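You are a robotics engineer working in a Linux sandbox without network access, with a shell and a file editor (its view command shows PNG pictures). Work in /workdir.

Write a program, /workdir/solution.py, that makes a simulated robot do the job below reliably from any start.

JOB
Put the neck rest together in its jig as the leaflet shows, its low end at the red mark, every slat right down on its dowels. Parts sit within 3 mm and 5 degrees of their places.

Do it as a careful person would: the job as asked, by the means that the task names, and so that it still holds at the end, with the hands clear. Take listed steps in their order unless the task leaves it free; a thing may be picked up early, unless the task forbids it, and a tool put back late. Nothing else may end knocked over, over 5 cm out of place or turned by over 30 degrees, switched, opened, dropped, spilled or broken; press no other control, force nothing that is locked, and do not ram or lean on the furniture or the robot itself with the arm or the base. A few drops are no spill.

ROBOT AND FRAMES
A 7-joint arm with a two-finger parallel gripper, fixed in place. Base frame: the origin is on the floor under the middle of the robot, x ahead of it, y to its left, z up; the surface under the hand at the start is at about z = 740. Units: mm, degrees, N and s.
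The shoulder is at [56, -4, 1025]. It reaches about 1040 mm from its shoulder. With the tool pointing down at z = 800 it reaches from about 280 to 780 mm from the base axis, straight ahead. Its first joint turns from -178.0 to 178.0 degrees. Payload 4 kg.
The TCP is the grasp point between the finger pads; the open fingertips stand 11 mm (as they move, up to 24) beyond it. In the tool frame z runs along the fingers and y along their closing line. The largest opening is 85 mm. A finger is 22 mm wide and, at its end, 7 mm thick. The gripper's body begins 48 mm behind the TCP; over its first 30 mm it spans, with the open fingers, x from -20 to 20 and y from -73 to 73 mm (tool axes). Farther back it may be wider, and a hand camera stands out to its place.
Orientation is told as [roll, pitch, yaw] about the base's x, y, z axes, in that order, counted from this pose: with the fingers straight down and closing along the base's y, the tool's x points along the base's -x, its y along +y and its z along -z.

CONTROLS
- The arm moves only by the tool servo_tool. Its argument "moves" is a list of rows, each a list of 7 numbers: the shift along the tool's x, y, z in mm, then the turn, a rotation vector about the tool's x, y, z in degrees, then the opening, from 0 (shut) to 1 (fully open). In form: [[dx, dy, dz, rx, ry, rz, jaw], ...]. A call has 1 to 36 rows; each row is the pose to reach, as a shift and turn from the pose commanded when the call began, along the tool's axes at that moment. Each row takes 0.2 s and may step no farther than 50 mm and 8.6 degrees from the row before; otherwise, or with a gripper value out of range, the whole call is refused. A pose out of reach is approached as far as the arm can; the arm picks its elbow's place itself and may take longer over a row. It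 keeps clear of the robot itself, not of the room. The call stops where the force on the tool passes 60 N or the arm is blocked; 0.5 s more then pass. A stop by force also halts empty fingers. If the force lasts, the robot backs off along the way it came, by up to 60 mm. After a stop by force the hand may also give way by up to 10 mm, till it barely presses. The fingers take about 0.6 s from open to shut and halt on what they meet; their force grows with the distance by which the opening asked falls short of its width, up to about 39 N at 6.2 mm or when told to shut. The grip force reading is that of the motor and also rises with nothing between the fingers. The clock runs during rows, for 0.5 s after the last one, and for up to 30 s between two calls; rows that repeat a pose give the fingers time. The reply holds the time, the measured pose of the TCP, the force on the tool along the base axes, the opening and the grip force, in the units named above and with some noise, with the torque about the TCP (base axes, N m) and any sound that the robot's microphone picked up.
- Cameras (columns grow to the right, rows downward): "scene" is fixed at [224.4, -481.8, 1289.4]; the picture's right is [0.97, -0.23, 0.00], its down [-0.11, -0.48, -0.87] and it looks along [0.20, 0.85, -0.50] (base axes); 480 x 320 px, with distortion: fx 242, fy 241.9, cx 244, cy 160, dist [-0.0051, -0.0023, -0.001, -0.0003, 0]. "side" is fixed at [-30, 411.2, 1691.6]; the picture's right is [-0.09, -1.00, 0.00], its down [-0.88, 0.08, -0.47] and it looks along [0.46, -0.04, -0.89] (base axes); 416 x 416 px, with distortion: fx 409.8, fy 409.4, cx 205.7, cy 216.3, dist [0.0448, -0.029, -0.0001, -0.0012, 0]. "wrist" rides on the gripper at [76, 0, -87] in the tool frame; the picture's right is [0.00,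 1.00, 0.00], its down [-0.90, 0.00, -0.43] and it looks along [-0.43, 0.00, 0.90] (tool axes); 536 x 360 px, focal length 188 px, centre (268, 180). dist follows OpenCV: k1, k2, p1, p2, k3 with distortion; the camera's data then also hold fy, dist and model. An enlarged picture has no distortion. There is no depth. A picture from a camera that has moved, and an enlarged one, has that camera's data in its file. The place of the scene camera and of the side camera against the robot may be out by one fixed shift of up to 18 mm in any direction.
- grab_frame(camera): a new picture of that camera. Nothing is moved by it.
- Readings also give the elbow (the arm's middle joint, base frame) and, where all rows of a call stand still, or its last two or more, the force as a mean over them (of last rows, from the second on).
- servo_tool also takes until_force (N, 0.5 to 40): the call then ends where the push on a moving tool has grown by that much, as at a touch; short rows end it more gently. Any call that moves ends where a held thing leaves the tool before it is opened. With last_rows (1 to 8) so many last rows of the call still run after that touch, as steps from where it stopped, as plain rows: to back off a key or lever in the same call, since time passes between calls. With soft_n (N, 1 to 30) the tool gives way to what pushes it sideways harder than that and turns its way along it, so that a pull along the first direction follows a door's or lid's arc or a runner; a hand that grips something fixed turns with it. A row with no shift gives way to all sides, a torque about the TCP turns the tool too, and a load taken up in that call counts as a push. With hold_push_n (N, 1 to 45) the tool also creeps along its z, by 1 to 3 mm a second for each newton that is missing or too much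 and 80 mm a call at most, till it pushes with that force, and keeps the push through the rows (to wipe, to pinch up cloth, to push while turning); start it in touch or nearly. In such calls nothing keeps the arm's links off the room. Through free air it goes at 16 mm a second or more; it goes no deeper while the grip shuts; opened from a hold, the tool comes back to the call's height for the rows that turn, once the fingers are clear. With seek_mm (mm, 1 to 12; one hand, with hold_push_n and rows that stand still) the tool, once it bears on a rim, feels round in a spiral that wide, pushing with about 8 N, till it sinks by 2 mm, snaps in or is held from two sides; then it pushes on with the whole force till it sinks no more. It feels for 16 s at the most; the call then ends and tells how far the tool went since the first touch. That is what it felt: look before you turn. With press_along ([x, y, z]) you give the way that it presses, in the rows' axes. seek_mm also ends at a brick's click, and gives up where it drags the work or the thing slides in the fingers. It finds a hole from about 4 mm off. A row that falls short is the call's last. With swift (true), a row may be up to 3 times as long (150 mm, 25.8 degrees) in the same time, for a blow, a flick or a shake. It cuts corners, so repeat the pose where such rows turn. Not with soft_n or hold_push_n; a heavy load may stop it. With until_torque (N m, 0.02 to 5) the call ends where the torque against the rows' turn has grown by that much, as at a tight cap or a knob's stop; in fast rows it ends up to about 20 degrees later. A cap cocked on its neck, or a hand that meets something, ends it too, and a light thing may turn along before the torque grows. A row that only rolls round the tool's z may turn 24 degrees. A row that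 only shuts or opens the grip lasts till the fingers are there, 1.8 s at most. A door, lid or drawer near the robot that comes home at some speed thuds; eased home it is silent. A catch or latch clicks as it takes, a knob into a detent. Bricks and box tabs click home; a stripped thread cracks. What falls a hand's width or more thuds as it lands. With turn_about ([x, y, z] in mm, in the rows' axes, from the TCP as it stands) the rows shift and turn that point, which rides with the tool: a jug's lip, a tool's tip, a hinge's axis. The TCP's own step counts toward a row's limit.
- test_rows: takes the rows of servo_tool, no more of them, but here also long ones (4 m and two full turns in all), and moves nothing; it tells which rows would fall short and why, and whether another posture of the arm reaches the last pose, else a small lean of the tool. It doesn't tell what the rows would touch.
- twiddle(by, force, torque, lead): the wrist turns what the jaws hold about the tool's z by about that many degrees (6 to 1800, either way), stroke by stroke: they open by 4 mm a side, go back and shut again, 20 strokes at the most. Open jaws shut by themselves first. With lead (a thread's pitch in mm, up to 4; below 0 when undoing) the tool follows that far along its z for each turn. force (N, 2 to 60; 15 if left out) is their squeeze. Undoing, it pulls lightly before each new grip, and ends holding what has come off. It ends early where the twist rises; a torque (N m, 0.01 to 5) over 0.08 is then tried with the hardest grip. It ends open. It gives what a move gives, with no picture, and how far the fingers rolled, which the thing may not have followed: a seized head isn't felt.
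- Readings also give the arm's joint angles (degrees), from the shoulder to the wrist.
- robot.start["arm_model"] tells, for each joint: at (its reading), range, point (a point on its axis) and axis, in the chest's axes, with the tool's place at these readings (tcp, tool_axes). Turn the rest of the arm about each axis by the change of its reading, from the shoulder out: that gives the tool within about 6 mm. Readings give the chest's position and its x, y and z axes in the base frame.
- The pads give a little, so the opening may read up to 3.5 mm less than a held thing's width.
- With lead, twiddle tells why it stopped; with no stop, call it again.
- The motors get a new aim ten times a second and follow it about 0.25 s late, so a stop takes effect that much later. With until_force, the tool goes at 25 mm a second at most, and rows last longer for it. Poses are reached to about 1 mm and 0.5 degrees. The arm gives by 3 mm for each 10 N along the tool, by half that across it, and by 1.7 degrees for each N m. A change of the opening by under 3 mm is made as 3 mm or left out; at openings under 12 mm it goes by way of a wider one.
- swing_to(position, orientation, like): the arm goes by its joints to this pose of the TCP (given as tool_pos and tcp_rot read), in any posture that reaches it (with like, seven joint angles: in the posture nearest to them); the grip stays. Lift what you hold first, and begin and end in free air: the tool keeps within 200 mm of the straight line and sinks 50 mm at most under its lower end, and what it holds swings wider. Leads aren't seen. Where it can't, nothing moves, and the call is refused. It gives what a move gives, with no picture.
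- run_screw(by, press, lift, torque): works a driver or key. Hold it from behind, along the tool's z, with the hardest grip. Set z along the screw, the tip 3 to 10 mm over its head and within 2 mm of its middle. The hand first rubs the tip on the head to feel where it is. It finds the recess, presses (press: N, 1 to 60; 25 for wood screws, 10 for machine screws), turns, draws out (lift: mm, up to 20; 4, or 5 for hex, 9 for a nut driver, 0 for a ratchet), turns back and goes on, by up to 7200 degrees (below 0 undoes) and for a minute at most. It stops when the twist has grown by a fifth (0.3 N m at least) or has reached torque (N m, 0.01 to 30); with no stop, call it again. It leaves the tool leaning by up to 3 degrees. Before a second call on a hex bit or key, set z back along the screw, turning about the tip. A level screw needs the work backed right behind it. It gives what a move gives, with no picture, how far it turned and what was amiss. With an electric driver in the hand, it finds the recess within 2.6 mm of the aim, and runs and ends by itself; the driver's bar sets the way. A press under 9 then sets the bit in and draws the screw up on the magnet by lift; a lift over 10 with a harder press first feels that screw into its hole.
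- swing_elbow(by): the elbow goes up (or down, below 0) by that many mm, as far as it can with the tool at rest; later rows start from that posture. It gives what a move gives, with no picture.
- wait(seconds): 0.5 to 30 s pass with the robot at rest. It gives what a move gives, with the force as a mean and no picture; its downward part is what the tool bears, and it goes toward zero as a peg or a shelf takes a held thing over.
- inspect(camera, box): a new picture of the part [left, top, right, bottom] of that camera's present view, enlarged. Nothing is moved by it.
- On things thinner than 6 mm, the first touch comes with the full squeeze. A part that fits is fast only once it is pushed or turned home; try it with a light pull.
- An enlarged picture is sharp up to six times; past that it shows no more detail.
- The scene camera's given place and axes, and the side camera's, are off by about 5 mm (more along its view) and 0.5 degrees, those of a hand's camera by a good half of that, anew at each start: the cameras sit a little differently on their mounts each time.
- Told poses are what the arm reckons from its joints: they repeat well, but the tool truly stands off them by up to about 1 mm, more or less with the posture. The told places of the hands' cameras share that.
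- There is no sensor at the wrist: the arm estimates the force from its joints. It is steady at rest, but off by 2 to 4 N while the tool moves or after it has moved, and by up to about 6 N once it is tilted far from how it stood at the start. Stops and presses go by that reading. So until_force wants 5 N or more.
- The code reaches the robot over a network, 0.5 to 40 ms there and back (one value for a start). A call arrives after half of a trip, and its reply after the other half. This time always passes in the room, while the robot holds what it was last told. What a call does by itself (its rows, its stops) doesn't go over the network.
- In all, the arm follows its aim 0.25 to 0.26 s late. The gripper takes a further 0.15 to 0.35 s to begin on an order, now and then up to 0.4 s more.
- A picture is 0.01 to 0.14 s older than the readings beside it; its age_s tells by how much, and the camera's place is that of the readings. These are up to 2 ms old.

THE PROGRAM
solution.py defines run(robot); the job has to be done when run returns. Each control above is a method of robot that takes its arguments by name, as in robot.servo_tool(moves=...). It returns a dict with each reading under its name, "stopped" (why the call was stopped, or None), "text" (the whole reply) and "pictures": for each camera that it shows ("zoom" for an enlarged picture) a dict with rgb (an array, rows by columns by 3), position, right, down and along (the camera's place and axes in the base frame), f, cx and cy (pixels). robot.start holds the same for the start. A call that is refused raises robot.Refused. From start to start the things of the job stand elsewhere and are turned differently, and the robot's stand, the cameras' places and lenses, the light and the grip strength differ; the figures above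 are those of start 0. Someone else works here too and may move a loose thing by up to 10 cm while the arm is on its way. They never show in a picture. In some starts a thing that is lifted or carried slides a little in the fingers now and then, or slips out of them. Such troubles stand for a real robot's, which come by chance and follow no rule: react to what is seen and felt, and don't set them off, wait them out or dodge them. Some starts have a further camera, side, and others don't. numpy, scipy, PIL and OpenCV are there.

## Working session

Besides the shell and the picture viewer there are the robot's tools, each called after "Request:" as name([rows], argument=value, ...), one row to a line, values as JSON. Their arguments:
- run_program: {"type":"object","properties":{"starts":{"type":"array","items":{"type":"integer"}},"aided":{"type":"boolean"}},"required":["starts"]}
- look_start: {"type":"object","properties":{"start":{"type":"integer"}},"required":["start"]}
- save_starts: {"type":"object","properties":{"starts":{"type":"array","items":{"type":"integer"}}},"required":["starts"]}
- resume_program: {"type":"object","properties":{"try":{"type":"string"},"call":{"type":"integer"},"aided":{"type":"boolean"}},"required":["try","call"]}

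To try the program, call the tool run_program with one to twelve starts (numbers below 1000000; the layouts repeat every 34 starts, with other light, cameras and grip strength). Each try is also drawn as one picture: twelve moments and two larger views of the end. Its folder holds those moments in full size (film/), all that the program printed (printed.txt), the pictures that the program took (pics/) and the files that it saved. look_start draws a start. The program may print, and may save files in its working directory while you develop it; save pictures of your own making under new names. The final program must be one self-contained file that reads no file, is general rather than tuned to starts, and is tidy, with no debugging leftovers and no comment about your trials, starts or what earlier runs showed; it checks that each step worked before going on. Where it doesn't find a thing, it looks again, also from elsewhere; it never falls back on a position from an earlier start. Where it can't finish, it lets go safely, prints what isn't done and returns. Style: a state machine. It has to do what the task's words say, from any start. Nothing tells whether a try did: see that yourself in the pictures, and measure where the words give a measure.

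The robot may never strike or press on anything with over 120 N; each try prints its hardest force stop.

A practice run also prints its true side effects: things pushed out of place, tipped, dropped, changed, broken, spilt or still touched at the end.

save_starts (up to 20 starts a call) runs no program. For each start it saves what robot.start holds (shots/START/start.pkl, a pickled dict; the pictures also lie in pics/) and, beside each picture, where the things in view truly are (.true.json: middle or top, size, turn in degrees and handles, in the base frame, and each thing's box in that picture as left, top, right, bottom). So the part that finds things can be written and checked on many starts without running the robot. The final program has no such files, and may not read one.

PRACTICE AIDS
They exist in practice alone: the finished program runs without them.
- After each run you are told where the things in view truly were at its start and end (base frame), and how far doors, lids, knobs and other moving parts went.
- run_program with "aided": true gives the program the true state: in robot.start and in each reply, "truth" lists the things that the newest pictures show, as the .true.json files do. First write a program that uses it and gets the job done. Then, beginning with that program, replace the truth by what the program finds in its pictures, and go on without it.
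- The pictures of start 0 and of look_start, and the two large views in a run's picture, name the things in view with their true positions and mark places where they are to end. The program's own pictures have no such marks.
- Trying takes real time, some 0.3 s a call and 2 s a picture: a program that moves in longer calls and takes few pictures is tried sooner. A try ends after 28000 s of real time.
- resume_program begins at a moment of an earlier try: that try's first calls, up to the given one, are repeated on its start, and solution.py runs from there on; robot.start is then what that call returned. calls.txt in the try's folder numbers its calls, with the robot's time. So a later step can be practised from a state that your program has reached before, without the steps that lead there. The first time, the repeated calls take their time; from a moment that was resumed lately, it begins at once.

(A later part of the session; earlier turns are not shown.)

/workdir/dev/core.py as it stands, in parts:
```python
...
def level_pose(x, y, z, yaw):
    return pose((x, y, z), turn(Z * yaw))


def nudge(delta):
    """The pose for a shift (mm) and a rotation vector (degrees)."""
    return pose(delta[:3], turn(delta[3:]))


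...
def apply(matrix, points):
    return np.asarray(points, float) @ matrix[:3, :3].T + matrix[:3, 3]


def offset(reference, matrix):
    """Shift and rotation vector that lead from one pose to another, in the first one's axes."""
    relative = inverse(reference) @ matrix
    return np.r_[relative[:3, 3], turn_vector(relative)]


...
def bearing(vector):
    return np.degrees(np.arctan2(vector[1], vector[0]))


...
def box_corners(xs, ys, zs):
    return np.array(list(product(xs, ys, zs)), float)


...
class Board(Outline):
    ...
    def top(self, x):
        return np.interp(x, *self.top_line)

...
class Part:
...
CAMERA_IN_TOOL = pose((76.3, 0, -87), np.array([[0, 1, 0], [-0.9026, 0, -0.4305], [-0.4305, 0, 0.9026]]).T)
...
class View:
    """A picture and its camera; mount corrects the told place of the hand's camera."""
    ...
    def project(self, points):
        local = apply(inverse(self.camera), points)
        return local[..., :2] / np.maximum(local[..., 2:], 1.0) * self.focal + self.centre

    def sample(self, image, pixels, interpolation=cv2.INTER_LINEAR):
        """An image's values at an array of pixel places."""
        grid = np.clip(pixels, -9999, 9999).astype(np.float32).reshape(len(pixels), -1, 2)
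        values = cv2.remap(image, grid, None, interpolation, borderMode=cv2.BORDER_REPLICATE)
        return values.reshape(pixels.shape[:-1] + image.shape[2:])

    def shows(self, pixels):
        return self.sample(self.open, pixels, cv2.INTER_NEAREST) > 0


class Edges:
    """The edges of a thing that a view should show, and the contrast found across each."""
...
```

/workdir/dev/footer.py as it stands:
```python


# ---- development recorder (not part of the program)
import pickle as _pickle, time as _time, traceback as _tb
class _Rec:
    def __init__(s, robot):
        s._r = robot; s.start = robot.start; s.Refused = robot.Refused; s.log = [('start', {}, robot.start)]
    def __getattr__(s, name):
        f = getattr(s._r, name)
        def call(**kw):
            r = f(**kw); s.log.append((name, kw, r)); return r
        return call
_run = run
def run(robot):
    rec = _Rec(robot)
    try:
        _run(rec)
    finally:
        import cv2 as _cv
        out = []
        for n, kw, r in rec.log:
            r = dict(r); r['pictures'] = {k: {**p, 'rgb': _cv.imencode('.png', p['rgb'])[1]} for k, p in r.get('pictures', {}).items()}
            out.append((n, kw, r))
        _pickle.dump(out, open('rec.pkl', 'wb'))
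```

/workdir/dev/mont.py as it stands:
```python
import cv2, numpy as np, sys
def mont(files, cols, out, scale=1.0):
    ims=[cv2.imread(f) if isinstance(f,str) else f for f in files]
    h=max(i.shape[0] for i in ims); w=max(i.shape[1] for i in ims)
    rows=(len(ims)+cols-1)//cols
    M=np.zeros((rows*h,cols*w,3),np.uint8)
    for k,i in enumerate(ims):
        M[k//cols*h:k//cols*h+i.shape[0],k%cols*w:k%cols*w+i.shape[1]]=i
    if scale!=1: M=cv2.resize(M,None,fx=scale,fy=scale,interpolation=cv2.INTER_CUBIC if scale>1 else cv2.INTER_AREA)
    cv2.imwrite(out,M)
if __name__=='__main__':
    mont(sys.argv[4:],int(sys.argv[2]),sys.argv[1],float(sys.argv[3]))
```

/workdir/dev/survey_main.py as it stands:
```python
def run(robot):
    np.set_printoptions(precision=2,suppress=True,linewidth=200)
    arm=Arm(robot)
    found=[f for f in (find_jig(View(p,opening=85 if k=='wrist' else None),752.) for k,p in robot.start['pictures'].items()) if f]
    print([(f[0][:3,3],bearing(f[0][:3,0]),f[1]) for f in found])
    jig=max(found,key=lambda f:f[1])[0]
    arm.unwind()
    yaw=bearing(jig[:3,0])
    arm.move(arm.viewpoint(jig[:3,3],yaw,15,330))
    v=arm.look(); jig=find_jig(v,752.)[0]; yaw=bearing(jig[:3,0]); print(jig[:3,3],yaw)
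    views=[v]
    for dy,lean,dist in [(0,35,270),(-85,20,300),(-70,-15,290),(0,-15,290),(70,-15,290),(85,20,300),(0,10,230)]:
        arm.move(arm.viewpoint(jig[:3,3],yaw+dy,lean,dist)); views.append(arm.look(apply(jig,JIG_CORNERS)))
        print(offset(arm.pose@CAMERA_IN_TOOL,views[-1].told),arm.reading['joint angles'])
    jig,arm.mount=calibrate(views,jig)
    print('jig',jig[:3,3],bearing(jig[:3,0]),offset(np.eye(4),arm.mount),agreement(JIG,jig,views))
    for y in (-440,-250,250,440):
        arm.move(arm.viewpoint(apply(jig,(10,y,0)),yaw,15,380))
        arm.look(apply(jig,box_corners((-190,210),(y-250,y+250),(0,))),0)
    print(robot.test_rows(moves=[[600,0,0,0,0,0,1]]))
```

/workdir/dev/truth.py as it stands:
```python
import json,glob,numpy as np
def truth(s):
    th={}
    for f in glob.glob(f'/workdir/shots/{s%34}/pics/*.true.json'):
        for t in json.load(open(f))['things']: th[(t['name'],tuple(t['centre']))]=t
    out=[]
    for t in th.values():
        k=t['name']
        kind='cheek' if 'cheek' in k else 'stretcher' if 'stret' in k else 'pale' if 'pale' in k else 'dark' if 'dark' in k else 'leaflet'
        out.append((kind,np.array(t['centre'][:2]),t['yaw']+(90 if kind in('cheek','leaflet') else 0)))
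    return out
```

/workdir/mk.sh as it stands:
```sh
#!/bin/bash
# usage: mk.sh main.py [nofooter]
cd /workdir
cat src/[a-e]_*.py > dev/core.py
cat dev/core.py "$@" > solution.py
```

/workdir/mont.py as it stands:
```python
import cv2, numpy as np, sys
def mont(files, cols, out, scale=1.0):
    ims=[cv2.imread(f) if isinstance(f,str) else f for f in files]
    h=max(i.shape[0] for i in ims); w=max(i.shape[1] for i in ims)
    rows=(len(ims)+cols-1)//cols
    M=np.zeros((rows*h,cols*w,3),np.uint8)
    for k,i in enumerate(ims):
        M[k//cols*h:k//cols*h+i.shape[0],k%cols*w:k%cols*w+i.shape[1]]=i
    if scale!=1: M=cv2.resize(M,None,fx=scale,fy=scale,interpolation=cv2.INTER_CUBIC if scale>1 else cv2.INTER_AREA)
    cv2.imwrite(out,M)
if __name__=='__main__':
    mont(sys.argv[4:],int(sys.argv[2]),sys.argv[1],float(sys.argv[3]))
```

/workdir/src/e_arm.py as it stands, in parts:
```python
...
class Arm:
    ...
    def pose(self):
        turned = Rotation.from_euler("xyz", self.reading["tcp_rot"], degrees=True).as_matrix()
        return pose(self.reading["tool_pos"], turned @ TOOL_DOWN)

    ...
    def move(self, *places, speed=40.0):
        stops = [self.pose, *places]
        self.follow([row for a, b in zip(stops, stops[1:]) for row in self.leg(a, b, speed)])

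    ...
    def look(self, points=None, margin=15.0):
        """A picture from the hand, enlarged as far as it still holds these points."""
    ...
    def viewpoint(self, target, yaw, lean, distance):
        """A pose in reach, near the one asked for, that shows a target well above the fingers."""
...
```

```bash
cd /workdir && ls runs/009_start1 runs/009_start1/pics && python3 mont.py view/m.png 3 0.9 runs/009_start1/pics/*.png; python3 -c "
from PIL import Image;import glob
for f in sorted(glob.glob('runs/009_start1/pics/*.png')): print(f,Image.open(f).size)"
```

```text
runs/009_start1:
calls.txt
film
film.png
pics
printed.txt
rec.pkl
solution.py

runs/009_start1/pics:
000_scene.json
000_scene.png
000_side.json
000_side.png
000_wrist.json
000_wrist.png
005_wrist.json
005_wrist.png
008_zoom.json
008_zoom.png
010_zoom.json
010_zoom.png
013_zoom.json
013_zoom.png
015_zoom.json
015_zoom.png
018_zoom.json
018_zoom.png
020_zoom.json
020_zoom.png
023_zoom.json
023_zoom.png
026_zoom.json
026_zoom.png
028_zoom.json
028_zoom.png
031_zoom.json
031_zoom.png
033_zoom.json
033_zoom.png
runs/009_start1/pics/000_scene.png (480, 320)
runs/009_start1/pics/000_side.png (416, 416)
runs/009_start1/pics/000_wrist.png (536, 360)
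runs/009_start1/pics/005_wrist.png (536, 360)
runs/009_start1/pics/008_zoom.png (536, 360)
runs/009_start1/pics/010_zoom.png (536, 360)
runs/009_start1/pics/013_zoom.png (536, 360)
runs/009_start1/pics/015_zoom.png (536, 360)
runs/009_start1/pics/018_zoom.png (536, 360)
runs/009_start1/pics/020_zoom.png (536, 360)
runs/009_start1/pics/023_zoom.png (536, 360)
runs/009_start1/pics/026_zoom.png (536, 360)
runs/009_start1/pics/028_zoom.png (536, 360)
runs/009_start1/pics/031_zoom.png (536, 360)
runs/009_start1/pics/033_zoom.png (536, 360)
```

View /workdir/view/m.png

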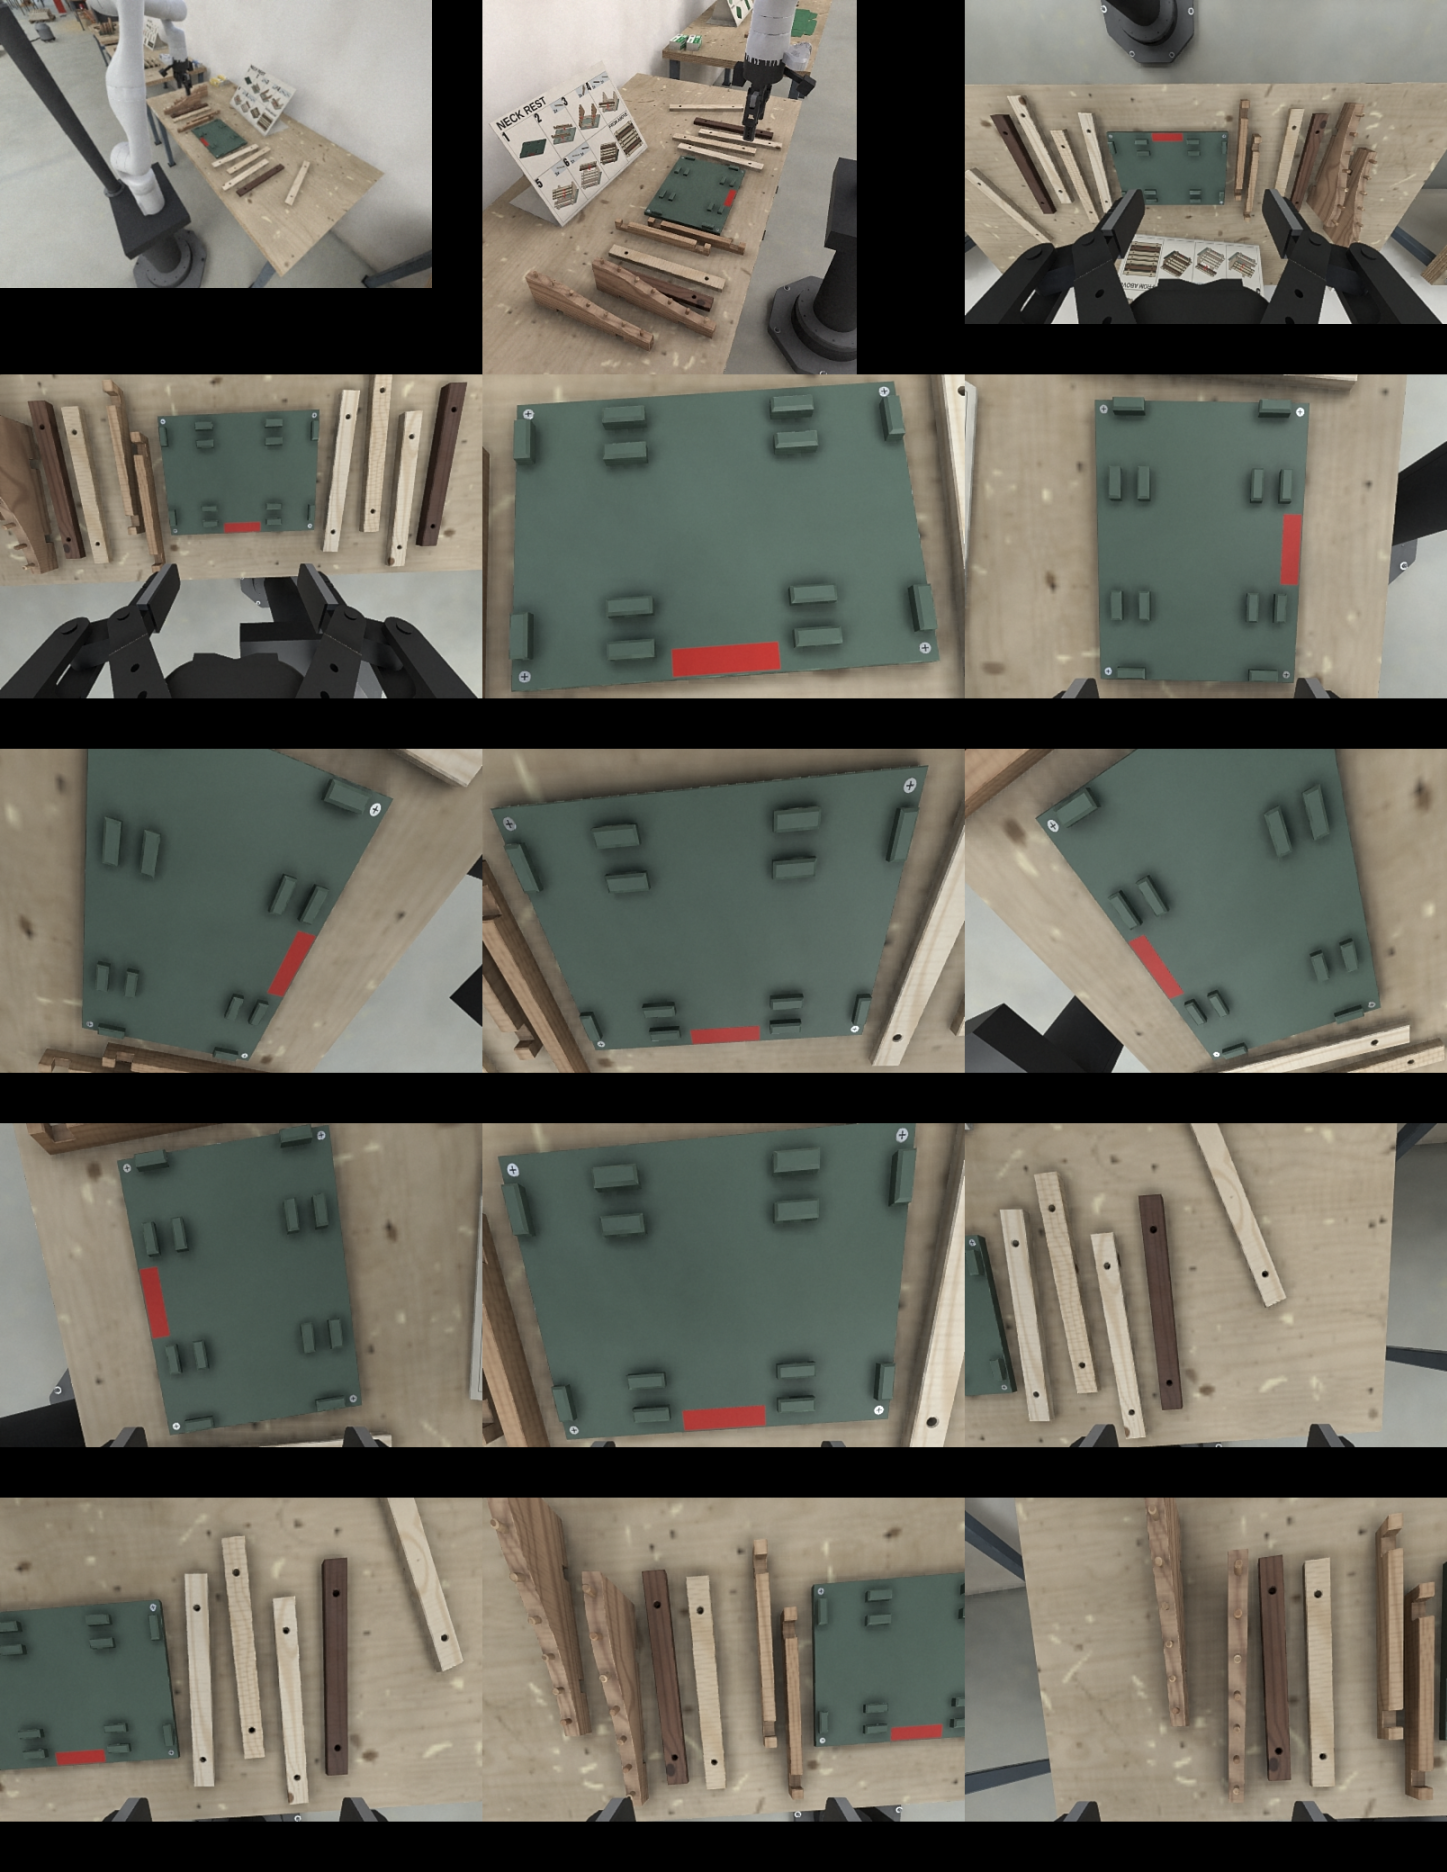

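```bash
cd /workdir && python3 - <<'E'
s=open('dev/survey_main.py').read()
i=s.index("    for y in (-440")
s=s[:i]+"""    for y in (-430,-270,270,430):
        arm.move(arm.viewpoint(apply(jig,(40,y,0)),yaw,15,500))
        arm.look(apply(jig,box_corners((-190,270),(y-250,y+250),(0,))),0)
"""
s=s.replace("        print(offset(arm.pose@CAMERA_IN_TOOL,views[-1].told),arm.reading['joint angles'])\n","")
s=s.replace("    print([(f[0][:3,3],bearing(f[0][:3,0]),f[1]) for f in found])\n","")
open('dev/survey_main.py','w').write(s)
E
./mk.sh dev/survey_main.py dev/footer.py
```

```text
(no output)
```

Request:
run_program(starts=[35,40,43,47,48,64,34,45])

```text
start 35: the program ran to its end; ended at 50 s after 26 calls; force stops 0; side effects: none; picture: runs/010_start35/film.png
truly, at the start (base frame, mm): notched stretcher middle [476.0, 372.0, 754.0], turned 1.0 degrees; notched stretcher middle [552.0, 406.0, 754.0], turned 0.0 degrees; dowelled cheek middle [493.0, 592.0, 793.0], turned -94.0 degrees; dowelled cheek middle [598.0, 665.0, 793.0], turned -92.0 degrees; pale drilled slat middle [516.0, 18.0, 747.0], turned -4.0 degrees; dark drilled slat middle [520.0, -167.0, 747.0], turned 0.0 degrees; pale drilled slat middle [553.0, -45.0, 747.0], turned 2.0 degrees; pale drilled slat middle [480.0, -105.0, 747.0], turned 2.0 degrees; pale drilled slat middle [509.0, 486.0, 747.0], turned 0.0 degrees; dark drilled slat middle [520.0, 541.0, 747.0], turned 0.0 degrees; pale drilled slat middle [650.0, -272.0, 747.0], turned 21.0 degrees
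truly, at the end (base frame, mm): notched stretcher middle [476.0, 372.0, 754.0], turned 1.0 degrees; notched stretcher middle [552.0, 406.0, 754.0], turned 0.0 degrees; dowelled cheek middle [493.0, 592.0, 793.0], turned -94.0 degrees; dowelled cheek middle [598.0, 665.0, 793.0], turned -92.0 degrees; pale drilled slat middle [516.0, 18.0, 747.0], turned -4.0 degrees; dark drilled slat middle [520.0, -167.0, 747.0], turned 0.0 degrees; pale drilled slat middle [553.0, -45.0, 747.0], turned 2.0 degrees; pale drilled slat middle [480.0, -105.0, 747.0], turned 2.0 degrees; pale drilled slat middle [509.0, 486.0, 747.0], turned 0.0 degrees; dark drilled slat middle [520.0, 541.0, 747.0], turned 0.0 degrees; pale drilled slat middle [650.0, -272.0, 747.0], turned 21.0 degrees
[524.44 191.72 752.  ] -1.9999999999999918
jig [525.26 199.74 752.07] 0.08120058863139057 [-4.56 -1.21  9.07 -0.14  0.06 -0.51] (np.float64(0.9387307561988644), np.float64(0.8441841701282958))

start 40: the program ran to its end; ended at 50 s after 26 calls; force stops 0; side effects: none; picture: runs/010_start40/film.png
truly, at the start (base frame, mm): notched stretcher middle [490.0, 522.0, 754.0], turned 39.0 degrees; notched stretcher middle [389.0, 525.0, 754.0], turned 45.0 degrees; dowelled cheek middle [255.0, 590.0, 793.0], turned -46.0 degrees; dowelled cheek middle [284.0, 698.0, 793.0], turned -40.0 degrees; pale drilled slat middle [657.0, 192.0, 747.0], turned 50.0 degrees; dark drilled slat middle [824.0, 100.0, 747.0], turned 43.0 degrees; pale drilled slat middle [729.0, 163.0, 747.0], turned 47.0 degrees; pale drilled slat middle [776.0, 132.0, 747.0], turned 47.0 degrees; pale drilled slat middle [360.0, 560.0, 747.0], turned 43.0 degrees; dark drilled slat middle [303.0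, 573.0, 747.0], turned 45.0 degrees; pale drilled slat middle [921.0, 59.0, 747.0], turned -134.0 degrees
truly, at the end (base frame, mm): notched stretcher middle [490.0, 522.0, 754.0], turned 39.0 degrees; notched stretcher middle [389.0, 525.0, 754.0], turned 45.0 degrees; dowelled cheek middle [255.0, 590.0, 793.0], turned -46.0 degrees; dowelled cheek middle [284.0, 698.0, 793.0], turned -40.0 degrees; pale drilled slat middle [657.0, 192.0, 747.0], turned 50.0 degrees; dark drilled slat middle [824.0, 100.0, 747.0], turned 43.0 degrees; pale drilled slat middle [729.0, 163.0, 747.0], turned 47.0 degrees; pale drilled slat middle [776.0, 132.0, 747.0], turned 47.0 degrees; pale drilled slat middle [360.0, 560.0, 747.0], turned 43.0 degrees; dark drilled slat middle [303.0, 573.0, 747.0], turned 45.0 degrees; pale drilled slat middle [921.0, 59.0, 747.0], turned -134.0 degrees
[548.16 336.34 752.  ] 46.0
jig [548.12 335.1  752.46] 44.86464286730121 [-0.38  1.   -6.43 -0.08 -0.03 -0.01] (np.float64(0.9382422802850356), np.float64(0.8962025316455696))

start 43: the program ran to its end; ended at 51 s after 26 calls; force stops 0; side effects: none; picture: runs/010_start43/film.png
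truly, at the start (base frame, mm): notched stretcher middle [253.0, 519.0, 754.0], turned 43.0 degrees; notched stretcher middle [213.0, 541.0, 754.0], turned 42.0 degrees; dowelled cheek middle [122.0, 685.0, 793.0], turned -44.0 degrees; dowelled cheek middle [167.0, 787.0, 793.0], turned -44.0 degrees; pale drilled slat middle [552.0, 298.0, 747.0], turned 45.0 degrees; dark drilled slat middle [707.0, 199.0, 747.0], turned 45.0 degrees; pale drilled slat middle [582.0, 226.0, 747.0], turned 47.0 degrees; pale drilled slat middle [626.0, 198.0, 747.0], turned 46.0 degrees; pale drilled slat middle [194.0, 608.0, 747.0], turned 46.0 degrees; dark drilled slat middle [146.0, 638.0, 747.0], turned 45.0 degrees; pale drilled slat middle [723.0, 85.0, 747.0], turned 32.0 degrees
truly, at the end (base frame, mm): notched stretcher middle [253.0, 519.0, 754.0], turned 43.0 degrees; notched stretcher middle [213.0, 541.0, 754.0], turned 42.0 degrees; dowelled cheek middle [122.0, 685.0, 793.0], turned -44.0 degrees; dowelled cheek middle [167.0, 787.0, 793.0], turned -44.0 degrees; pale drilled slat middle [552.0, 298.0, 747.0], turned 45.0 degrees; dark drilled slat middle [707.0, 199.0, 747.0], turned 45.0 degrees; pale drilled slat middle [582.0, 226.0, 747.0], turned 47.0 degrees; pale drilled slat middle [626.0, 198.0, 747.0], turned 46.0 degrees; pale drilled slat middle [194.0, 608.0, 747.0], turned 46.0 degrees; dark drilled slat middle [146.0, 638.0, 747.0], turned 45.0 degrees; pale drilled slat middle [723.0, 85.0, 747.0], turned 32.0 degrees
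[402.19 409.65 752.  ] 48.00000000000001
jig [406.1  406.79 752.32] 45.5070687231776 [-1.85  0.67  2.17  0.28  0.26 -0.21] (np.float64(0.927710843373494), np.float64(0.8545918367346939))

start 47: the program ran to its end; ended at 51 s after 26 calls; force stops 0; side effects: none; picture: runs/010_start47/film.png
truly, at the start (base frame, mm): notched stretcher middle [255.0, 507.0, 754.0], turned 53.0 degrees; notched stretcher middle [241.0, 565.0, 754.0], turned 45.0 degrees; dowelled cheek middle [110.0, 669.0, 793.0], turned -44.0 degrees; dowelled cheek middle [97.0, 793.0, 793.0], turned -67.0 degrees; pale drilled slat middle [539.0, 259.0, 747.0], turned 46.0 degrees; dark drilled slat middle [694.0, 174.0, 747.0], turned 45.0 degrees; pale drilled slat middle [606.0, 259.0, 747.0], turned 45.0 degrees; pale drilled slat middle [654.0, 228.0, 747.0], turned 47.0 degrees; pale drilled slat middle [188.0, 587.0, 747.0], turned 42.0 degrees; dark drilled slat middle [124.0, 620.0, 747.0], turned 45.0 degrees; pale drilled slat middle [746.0, 89.0, 747.0], turned -132.0 degrees
truly, at the end (base frame, mm): notched stretcher middle [255.0, 507.0, 754.0], turned 53.0 degrees; notched stretcher middle [241.0, 565.0, 754.0], turned 45.0 degrees; dowelled cheek middle [110.0, 669.0, 793.0], turned -44.0 degrees; dowelled cheek middle [97.0, 793.0, 793.0], turned -67.0 degrees; pale drilled slat middle [539.0, 259.0, 747.0], turned 46.0 degrees; dark drilled slat middle [694.0, 174.0, 747.0], turned 45.0 degrees; pale drilled slat middle [606.0, 259.0, 747.0], turned 45.0 degrees; pale drilled slat middle [654.0, 228.0, 747.0], turned 47.0 degrees; pale drilled slat middle [188.0, 587.0, 747.0], turned 42.0 degrees; dark drilled slat middle [124.0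, 620.0, 747.0], turned 45.0 degrees; pale drilled slat middle [746.0, 89.0, 747.0], turned -132.0 degrees
[405.49 406.91 752.  ] 43.99999999999999
jig [407.05 406.5  753.22] 44.87871069693035 [2.54 0.22 2.04 0.21 0.06 0.06] (np.float64(0.918854415274463), np.float64(0.9034307496823379))

start 48: the program ran to its end; ended at 53 s after 26 calls; force stops 0; side effects: none; picture: runs/010_start48/film.png
truly, at the start (base frame, mm): notched stretcher middle [420.0, 70.0, 754.0], turned 3.0 degrees; notched stretcher middle [470.0, 129.0, 754.0], turned 0.0 degrees; dowelled cheek middle [477.0, 300.0, 793.0], turned -90.0 degrees; dowelled cheek middle [567.0, 340.0, 793.0], turned -92.0 degrees; pale drilled slat middle [540.0, -296.0, 747.0], turned 0.0 degrees; dark drilled slat middle [484.0, -473.0, 747.0], turned 3.0 degrees; pale drilled slat middle [477.0, -347.0, 747.0], turned -2.0 degrees; pale drilled slat middle [502.0, -412.0, 747.0], turned 176.0 degrees; pale drilled slat middle [523.0, 171.0, 747.0], turned -179.0 degrees; dark drilled slat middle [537.0, 255.0, 747.0], turned -2.0 degrees; pale drilled slat middle [503.0, -554.0, 747.0], turned 11.0 degrees
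truly, at the end (base frame, mm): notched stretcher middle [420.0, 70.0, 754.0], turned 3.0 degrees; notched stretcher middle [470.0, 129.0, 754.0], turned 0.0 degrees; dowelled cheek middle [477.0, 300.0, 793.0], turned -90.0 degrees; dowelled cheek middle [567.0, 340.0, 793.0], turned -92.0 degrees; pale drilled slat middle [540.0, -296.0, 747.0], turned 0.0 degrees; dark drilled slat middle [484.0, -473.0, 747.0], turned 3.0 degrees; pale drilled slat middle [477.0, -347.0, 747.0], turned -2.0 degrees; pale drilled slat middle [502.0, -412.0, 747.0], turned 176.0 degrees; pale drilled slat middle [523.0, 171.0, 747.0], turned -179.0 degrees; dark drilled slat middle [537.0, 255.0, 747.0], turned -2.0 degrees; pale drilled slat middle [503.0, -554.0, 747.0], turned 11.0 degrees
[ 474.9  -106.78  752.  ] -4.0000000000000195
jig [ 475.09 -100.51  751.88] -0.19198520761282642 [-0.63 -0.55  5.6  -0.05  0.    0.26] (np.float64(0.9224972423283297), np.float64(0.8887468030690537))

start 64: the program ran to its end; ended at 49 s after 26 calls; force stops 0; side effects: none; picture: runs/010_start64/film.png
truly, at the start (base frame, mm): notched stretcher middle [296.0, 542.0, 754.0], turned 53.0 degrees; notched stretcher middle [31.0, 695.0, 754.0], turned -130.0 degrees; dowelled cheek middle [181.0, 665.0, 793.0], turned -43.0 degrees; dowelled cheek middle [80.0, 636.0, 793.0], turned -47.0 degrees; pale drilled slat middle [582.0, 250.0, 747.0], turned 45.0 degrees; dark drilled slat middle [699.0, 92.0, 747.0], turned -144.0 degrees; pale drilled slat middle [629.0, 189.0, 747.0], turned 46.0 degrees; pale drilled slat middle [621.0, 115.0, 747.0], turned 45.0 degrees; pale drilled slat middle [187.0, 519.0, 747.0], turned 46.0 degrees; dark drilled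 slat middle [134.0, 553.0, 747.0], turned 45.0 degrees; pale drilled slat middle [746.0, 7.0, 747.0], turned 47.0 degrees
truly, at the end (base frame, mm): notched stretcher middle [296.0, 542.0, 754.0], turned 53.0 degrees; notched stretcher middle [31.0, 695.0, 754.0], turned -130.0 degrees; dowelled cheek middle [181.0, 665.0, 793.0], turned -43.0 degrees; dowelled cheek middle [80.0, 636.0, 793.0], turned -47.0 degrees; pale drilled slat middle [582.0, 250.0, 747.0], turned 45.0 degrees; dark drilled slat middle [699.0, 92.0, 747.0], turned -144.0 degrees; pale drilled slat middle [629.0, 189.0, 747.0], turned 46.0 degrees; pale drilled slat middle [621.0, 115.0, 747.0], turned 45.0 degrees; pale drilled slat middle [187.0, 519.0, 747.0], turned 46.0 degrees; dark drilled slat middle [134.0, 553.0, 747.0], turned 45.0 degrees; pale drilled slat middle [746.0, 7.0, 747.0], turned 47.0 degrees
[405.21 335.17 752.  ] 46.0
jig [406.49 336.33 751.84] 44.524529120588916 [-2.17 -1.01  0.    0.03  0.04  0.27] (np.float64(0.9108433734939759), np.float64(0.8472222222222222))

start 34: the program ran to its end; ended at 51 s after 26 calls; force stops 0; side effects: none; picture: runs/010_start34/film.png
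truly, at the start (base frame, mm): notched stretcher middle [443.0, 486.0, 754.0], turned -137.0 degrees; notched stretcher middle [354.0, 466.0, 754.0], turned 45.0 degrees; dowelled cheek middle [291.0, 624.0, 793.0], turned -45.0 degrees; dowelled cheek middle [170.0, 617.0, 793.0], turned -49.0 degrees; pale drilled slat middle [661.0, 178.0, 747.0], turned 49.0 degrees; dark drilled slat middle [766.0, 35.0, 747.0], turned 44.0 degrees; pale drilled slat middle [719.0, 152.0, 747.0], turned 44.0 degrees; pale drilled slat middle [712.0, 61.0, 747.0], turned 46.0 degrees; pale drilled slat middle [344.0, 535.0, 747.0], turned -133.0 degrees; dark drilled slat middle [268.0, 538.0, 747.0], turned 45.0 degrees; pale drilled slat middle [877.0, 36.0, 747.0], turned 34.0 degrees
truly, at the end (base frame, mm): notched stretcher middle [443.0, 486.0, 754.0], turned -137.0 degrees; notched stretcher middle [354.0, 466.0, 754.0], turned 45.0 degrees; dowelled cheek middle [291.0, 624.0, 793.0], turned -45.0 degrees; dowelled cheek middle [170.0, 617.0, 793.0], turned -49.0 degrees; pale drilled slat middle [661.0, 178.0, 747.0], turned 49.0 degrees; dark drilled slat middle [766.0, 35.0, 747.0], turned 44.0 degrees; pale drilled slat middle [719.0, 152.0, 747.0], turned 44.0 degrees; pale drilled slat middle [712.0, 61.0, 747.0], turned 46.0 degrees; pale drilled slat middle [344.0, 535.0, 747.0], turned -133.0 degrees; dark drilled slat middle [268.0, 538.0, 747.0], turned 45.0 degrees; pale drilled slat middle [877.0, 36.0, 747.0], turned 34.0 degrees
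[514.48 301.02 752.  ] 43.99999999999999
jig [512.31 299.93 752.54] 44.895527316228126 [-0.55  1.62 -0.03 -0.24  0.08  0.1 ] (np.float64(0.9397590361445783), np.float64(0.9204545454545454))

start 45: the program ran to its end; ended at 51 s after 26 calls; force stops 0; side effects: none; picture: runs/010_start45/film.png
truly, at the start (base frame, mm): notched stretcher middle [428.0, 464.0, 754.0], turned 40.0 degrees; notched stretcher middle [407.0, 517.0, 754.0], turned -138.0 degrees; dowelled cheek middle [266.0, 612.0, 793.0], turned -42.0 degrees; dowelled cheek middle [213.0, 681.0, 793.0], turned -30.0 degrees; pale drilled slat middle [731.0, 263.0, 747.0], turned -127.0 degrees; dark drilled slat middle [789.0, 64.0, 747.0], turned 47.0 degrees; pale drilled slat middle [739.0, 159.0, 747.0], turned 45.0 degrees; pale drilled slat middle [762.0, 115.0, 747.0], turned 45.0 degrees; pale drilled slat middle [398.0, 582.0, 747.0], turned 45.0 degrees; dark drilled slat middle [318.0, 581.0, 747.0], turned 48.0 degrees; pale drilled slat middle [910.0, 99.0, 747.0], turned 41.0 degrees
truly, at the end (base frame, mm): notched stretcher middle [428.0, 464.0, 754.0], turned 40.0 degrees; notched stretcher middle [407.0, 517.0, 754.0], turned -138.0 degrees; dowelled cheek middle [266.0, 612.0, 793.0], turned -42.0 degrees; dowelled cheek middle [213.0, 681.0, 793.0], turned -30.0 degrees; pale drilled slat middle [731.0, 263.0, 747.0], turned -127.0 degrees; dark drilled slat middle [789.0, 64.0, 747.0], turned 47.0 degrees; pale drilled slat middle [739.0, 159.0, 747.0], turned 45.0 degrees; pale drilled slat middle [762.0, 115.0, 747.0], turned 45.0 degrees; pale drilled slat middle [398.0, 582.0, 747.0], turned 45.0 degrees; dark drilled slat middle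 [318.0, 581.0, 747.0], turned 48.0 degrees; pale drilled slat middle [910.0, 99.0, 747.0], turned 41.0 degrees
[547.56 339.86 752.  ] 48.00000000000001
jig [547.84 336.24 752.18] 44.90117728971292 [-1.87  1.06 -3.04 -0.29 -0.03  0.36] (np.float64(0.9376498800959233), np.float64(0.9037974683544304))
```

```bash
cd /workdir; fs=""; for s in 35 40 43 47 48 64 34 45; do f=($(ls runs/010_start$s/pics/*.png | tail -4)); fs="$fs ${f[0]} ${f[2]} ${f[3]}"; done; python3 mont.py view/m.png 3 0.8 $fs; cat shots/1/pics/000_wrist.true.json | head -40
```

```text
{"time_s": 0.0, "things": [{"name": "notched stretcher", "centre": [475.0, 372.0, 754.0], "size": [250.0, 16.0, 28.0], "yaw": 1.0, "tilt": 0, "foot_top_z": [740.0, 768.0], "box": [299, 110, 317, 223]}, {"name": "notched stretcher", "centre": [552.0, 406.0, 754.0], "size": [250.0, 16.0, 28.0], "yaw": 0.0, "tilt": 0, "foot_top_z": [740.0, 768.0], "box": [309, 148, 330, 246]}, {"name": "dowelled cheek", "centre": [493.0, 592.0, 793.0], "size": [20.0, 271.0, 106.0], "yaw": -94.0, "tilt": 0, "foot_top_z": [740.0, 846.0], "box": [379, 113, 445, 252]}, {"name": "dowelled cheek", "centre": [597.0, 666.0, 793.0], "size": [20.0, 271.0, 106.0], "yaw": -92.0, "tilt": 0, "foot_top_z": [740.0, 846.0], "box": [397, 164, 458, 275]}, {"name": "pale drilled slat", "centre": [516.0, 18.0, 747.0], "size": [280.0, 29.0, 15.0], "yaw": -4.0, "tilt": 0, "foot_top_z": [740.0, 755.0], "box": [126, 124, 166, 236]}, {"name": "dark drilled slat", "centre": [520.0, -167.0, 747.0], "size": [280.0, 29.0, 15.0], "yaw": 0.0, "tilt": 0, "foot_top_z": [740.0, 755.0], "box": [28, 127, 103, 238]}, {"name": "pale drilled slat", "centre": [553.0, -45.0, 747.0], "size": [280.0, 29.0, 15.0], "yaw": 2.0, "tilt": 0, "foot_top_z": [740.0, 755.0], "box": [95, 143, 153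, 247]}, {"name": "pale drilled slat", "centre": [480.0, -105.0, 747.0], "size": [280.0, 29.0, 15.0], "yaw": 2.0, "tilt": 0, "foot_top_z": [740.0, 755.0], "box": [47, 106, 122, 226]}, {"name": "pale drilled slat", "centre": [509.0, 486.0, 747.0], "size": [280.0, 29.0, 15.0], "yaw": 0.0, "tilt": 0, "foot_top_z": [740.0, 755.0], "box": [342, 120, 378, 218]}, {"name": "dark drilled slat", "centre": [520.0, 541.0, 747.0], "size": [280.0, 29.0, 15.0], "yaw": 0.0, "tilt": 0, "foot_top_z": [740.0, 755.0], "box": [361, 126, 405, 236]}, {"name": "pale drilled slat", "centre": [650.0, -272.0, 747.0], "size": [280.0, 29.0, 15.0], "yaw": 21.0, "tilt": 0, "foot_top_z": [740.0, 755.0], "box": [0, 186, 99, 270]}]}
```

View /workdir/view/m.png

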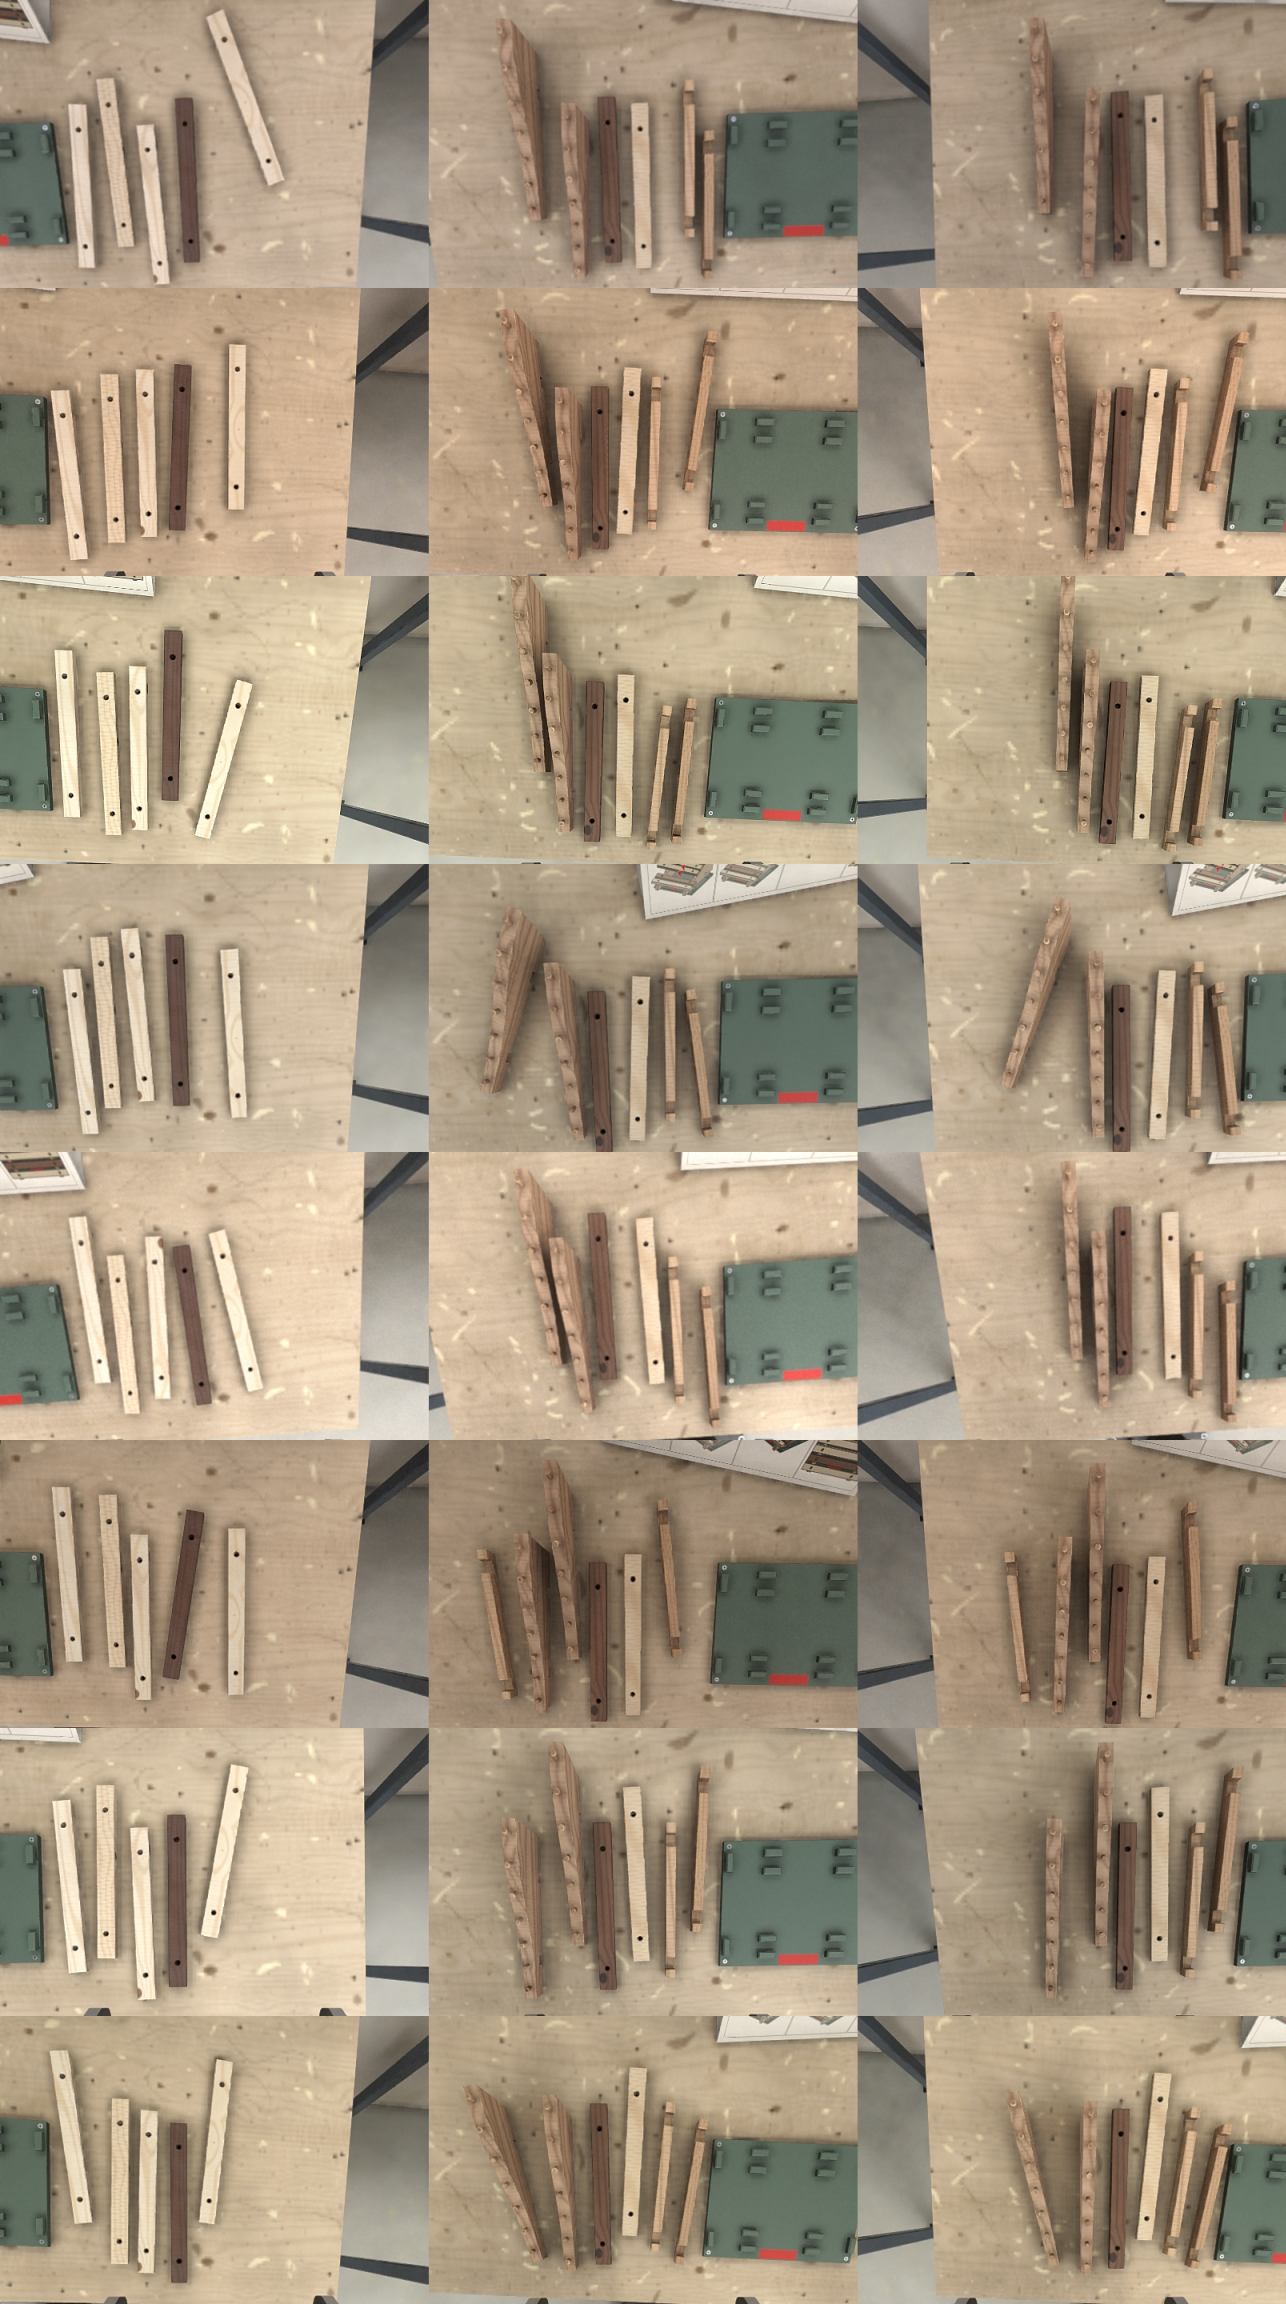

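```bash
cd /workdir && cat > dev/load.py <<'E'
import sys,pickle,glob,re,numpy as np,cv2
sys.path.insert(0,'/workdir/dev')
from core import *
from truth import truth
np.set_printoptions(precision=2,suppress=True,linewidth=200)
def load(d):
    log=pickle.load(open(d+'/rec.pkl','rb'))
    for n,kw,r in log:
        for p in r['pictures'].values(): p['rgb']=cv2.imdecode(p['rgb'],cv2.IMREAD_COLOR)
    return log
def pics(log):
    out=[];op=85
    for n,kw,r in log:
        op=r.get('gripper_width',op)
        if n in('inspect','grab_frame'):
            out.append((list(r['pictures'].values())[0],op))
    return out
def calib(d):
    t=open(d+'/printed.txt').read()
    m=re.search(r'jig \[(.*?)\] (\S+) \[(.*?)\]',t)
    return level_pose(*map(float,m[1].split()),float(m[2])),nudge(np.array(list(map(float,m[3].split()))))
def true_parts(s):
    return [Part(k,level_pose(*xy,740,yaw)) for k,xy,yaw in truth(s) if k!='leaflet']
def draw(view,items,scale=2,colour=(0,255,0)):
    img=np.clip(np.exp(view.colour)-20,0,255).astype(np.uint8)[...,::-1]
    img=cv2.resize(img,None,fx=scale,fy=scale,interpolation=cv2.INTER_CUBIC)
    for it in items:
        shape,place=it[:2]; c=it[2] if len(it)>2 else colour
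        e=Edges(view,shape,place,1)
        for p in e.pixels: cv2.circle(img,tuple(np.round(((p+.5)*scale-.5)*16).astype(int).tolist()),12,c,-1,cv2.LINE_AA,4)
    return img
E
cat > dev/col.py <<'E'
from load import *
for d in sorted(glob.glob('runs/010*')):
    s=int(d.split('start')[1]); jig,mount=calib(d); P=pics(load(d)); parts=true_parts(s)
    vs=[View(p,mount,o) for p,o in P[-4:]]
    M=np.array([[1/3,1/3,1/3],[1,-1,0],[0,1,-1]]).T
    res={}
    for v in (vs[0],vs[3]):
        f=v.colour@M; bench=np.median(f.reshape(-1,3),0)
        res.setdefault('bench',[]).append(np.r_[bench,1.48*np.median(abs(f.reshape(-1,3)-bench),0)])
        for p in parts:
            xs=np.linspace(-80,80,40); pts=np.array([(x,y,p.shape.top(x)) for x in xs for y in(-4,0,4)])
            px=v.project(apply(p.pose,pts))
            if v.shows(px).all():
                c=v.sample(v.colour,px)@M-bench; res.setdefault(p.kind,[]).append(np.r_[np.median(c,0),c.std(0)])
    print(s)
    for k,a in res.items(): print('  ',k,' | '.join(' '.join('%.3f'%q for q in x[:3]) for x in a), ' sd',np.mean(a,0)[3:].round(3).tolist())
    if s==47: cv2.imwrite('view/a.png',draw(vs[3],[(p.shape,p.pose) for p in parts],3))
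E
python3 dev/col.py
```

```text
34
   bench 5.331 0.086 0.139 | 5.071 0.089 0.146  sd [0.164, 0.015, 0.018]
   pale 0.185 -0.030 -0.034 | 0.120 0.002 0.003 | 0.176 -0.017 -0.015 | 0.198 -0.026 -0.020 | 0.226 0.009 0.008  sd [0.031, 0.012, 0.013]
   dark -0.661 0.127 -0.026 | -0.413 0.129 -0.005  sd [0.05, 0.01, 0.011]
   stretcher 0.055 0.081 0.050 | 0.136 0.056 0.029  sd [0.041, 0.008, 0.009]
   cheek -0.040 0.067 0.014 | -0.062 0.066 0.021  sd [0.134, 0.018, 0.021]
35
   bench 5.202 0.104 0.121 | 5.044 0.107 0.123  sd [0.15, 0.016, 0.019]
   pale 0.231 -0.026 -0.040 | 0.150 0.003 -0.003 | 0.225 -0.008 -0.017 | 0.215 -0.013 -0.019 | 0.209 0.006 0.003  sd [0.031, 0.009, 0.011]
   dark -0.603 0.117 -0.030 | -0.522 0.131 0.001  sd [0.051, 0.011, 0.012]
   stretcher 0.013 0.081 0.054 | 0.103 0.056 0.036  sd [0.039, 0.008, 0.009]
   cheek -0.067 0.071 0.020 | -0.066 0.068 0.026  sd [0.087, 0.015, 0.012]
40
   bench 5.201 0.136 0.163 | 5.208 0.138 0.167  sd [0.152, 0.016, 0.02]
   pale 0.240 -0.034 -0.039 | 0.169 -0.004 0.002 | 0.181 -0.010 -0.009 | 0.231 -0.026 -0.022 | 0.199 0.007 0.011  sd [0.034, 0.012, 0.014]
   dark -0.615 0.123 -0.025 | -0.505 0.129 -0.006  sd [0.053, 0.011, 0.014]
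   stretcher 0.026 0.082 0.052 | 0.112 0.058 0.033  sd [0.043, 0.009, 0.012]
   cheek -0.069 0.067 0.017 | -0.080 0.066 0.026  sd [0.121, 0.02, 0.021]
43
   bench 5.331 0.078 0.161 | 5.207 0.083 0.167  sd [0.142, 0.015, 0.018]
   pale 0.203 -0.038 -0.039 | 0.156 -0.010 0.001 | 0.193 -0.027 -0.021 | 0.222 -0.047 -0.033 | 0.152 0.004 0.013  sd [0.033, 0.015, 0.015]
   dark -0.627 0.133 -0.023 | -0.493 0.138 0.002  sd [0.061, 0.009, 0.009]
   stretcher -0.031 0.081 0.054 | 0.059 0.056 0.036  sd [0.047, 0.009, 0.011]
   cheek -0.072 0.064 0.013 | -0.138 0.066 0.023  sd [0.135, 0.02, 0.027]
45
   bench 5.235 0.092 0.164 | 5.172 0.096 0.169  sd [0.161, 0.016, 0.02]
   pale 0.221 -0.030 -0.039 | 0.159 -0.003 0.001 | 0.182 -0.013 -0.013 | 0.209 -0.022 -0.023 | 0.206 0.005 0.009  sd [0.032, 0.01, 0.014]
   dark -0.599 0.124 -0.030 | -0.459 0.137 0.001  sd [0.047, 0.01, 0.009]
   stretcher 0.031 0.082 0.046 | 0.113 0.057 0.033  sd [0.039, 0.008, 0.009]
   cheek -0.069 0.065 0.017 | -0.064 0.063 0.020  sd [0.123, 0.019, 0.022]
47
   bench 5.249 0.087 0.136 | 5.172 0.089 0.141  sd [0.158, 0.016, 0.02]
   pale 0.222 -0.029 -0.038 | 0.149 0.003 -0.003 | 0.184 -0.011 -0.017 | 0.233 -0.023 -0.024 | 0.207 0.006 0.002  sd [0.032, 0.01, 0.012]
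   dark -0.618 0.122 -0.027 | -0.508 0.125 -0.011  sd [0.048, 0.01, 0.01]
   stretcher 0.004 0.081 0.055 | 0.090 0.055 0.036  sd [0.038, 0.008, 0.009]
   cheek -0.052 0.070 0.017 | -0.041 0.068 0.025  sd [0.109, 0.016, 0.014]
48
   bench 5.349 0.099 0.134 | 5.242 0.104 0.137  sd [0.149, 0.02, 0.022]
   pale 0.197 -0.045 -0.036 | 0.155 -0.012 0.001 | 0.176 -0.027 -0.017 | 0.200 -0.058 -0.025 | 0.185 0.006 0.010  sd [0.026, 0.017, 0.013]
   dark -0.613 0.127 -0.026 | -0.530 0.140 0.002  sd [0.041, 0.012, 0.014]
   stretcher 0.007 0.081 0.048 | 0.090 0.058 0.032  sd [0.034, 0.008, 0.009]
   cheek -0.085 0.068 0.019 | -0.110 0.069 0.026  sd [0.098, 0.016, 0.015]
64
   bench 5.136 0.121 0.154 | 5.003 0.129 0.162  sd [0.16, 0.02, 0.022]
   pale 0.216 -0.037 -0.036 | 0.160 -0.008 0.003 | 0.192 -0.023 -0.014 | 0.228 -0.036 -0.027 | 0.209 0.003 0.013  sd [0.032, 0.013, 0.015]
   dark -0.610 0.130 -0.023 | -0.390 0.139 -0.001  sd [0.056, 0.013, 0.014]
   stretcher 0.002 0.085 0.058 | 0.099 0.061 0.038  sd [0.041, 0.009, 0.011]
   cheek -0.103 0.069 0.016 | -0.032 0.060 0.015  sd [0.117, 0.02, 0.024]
```

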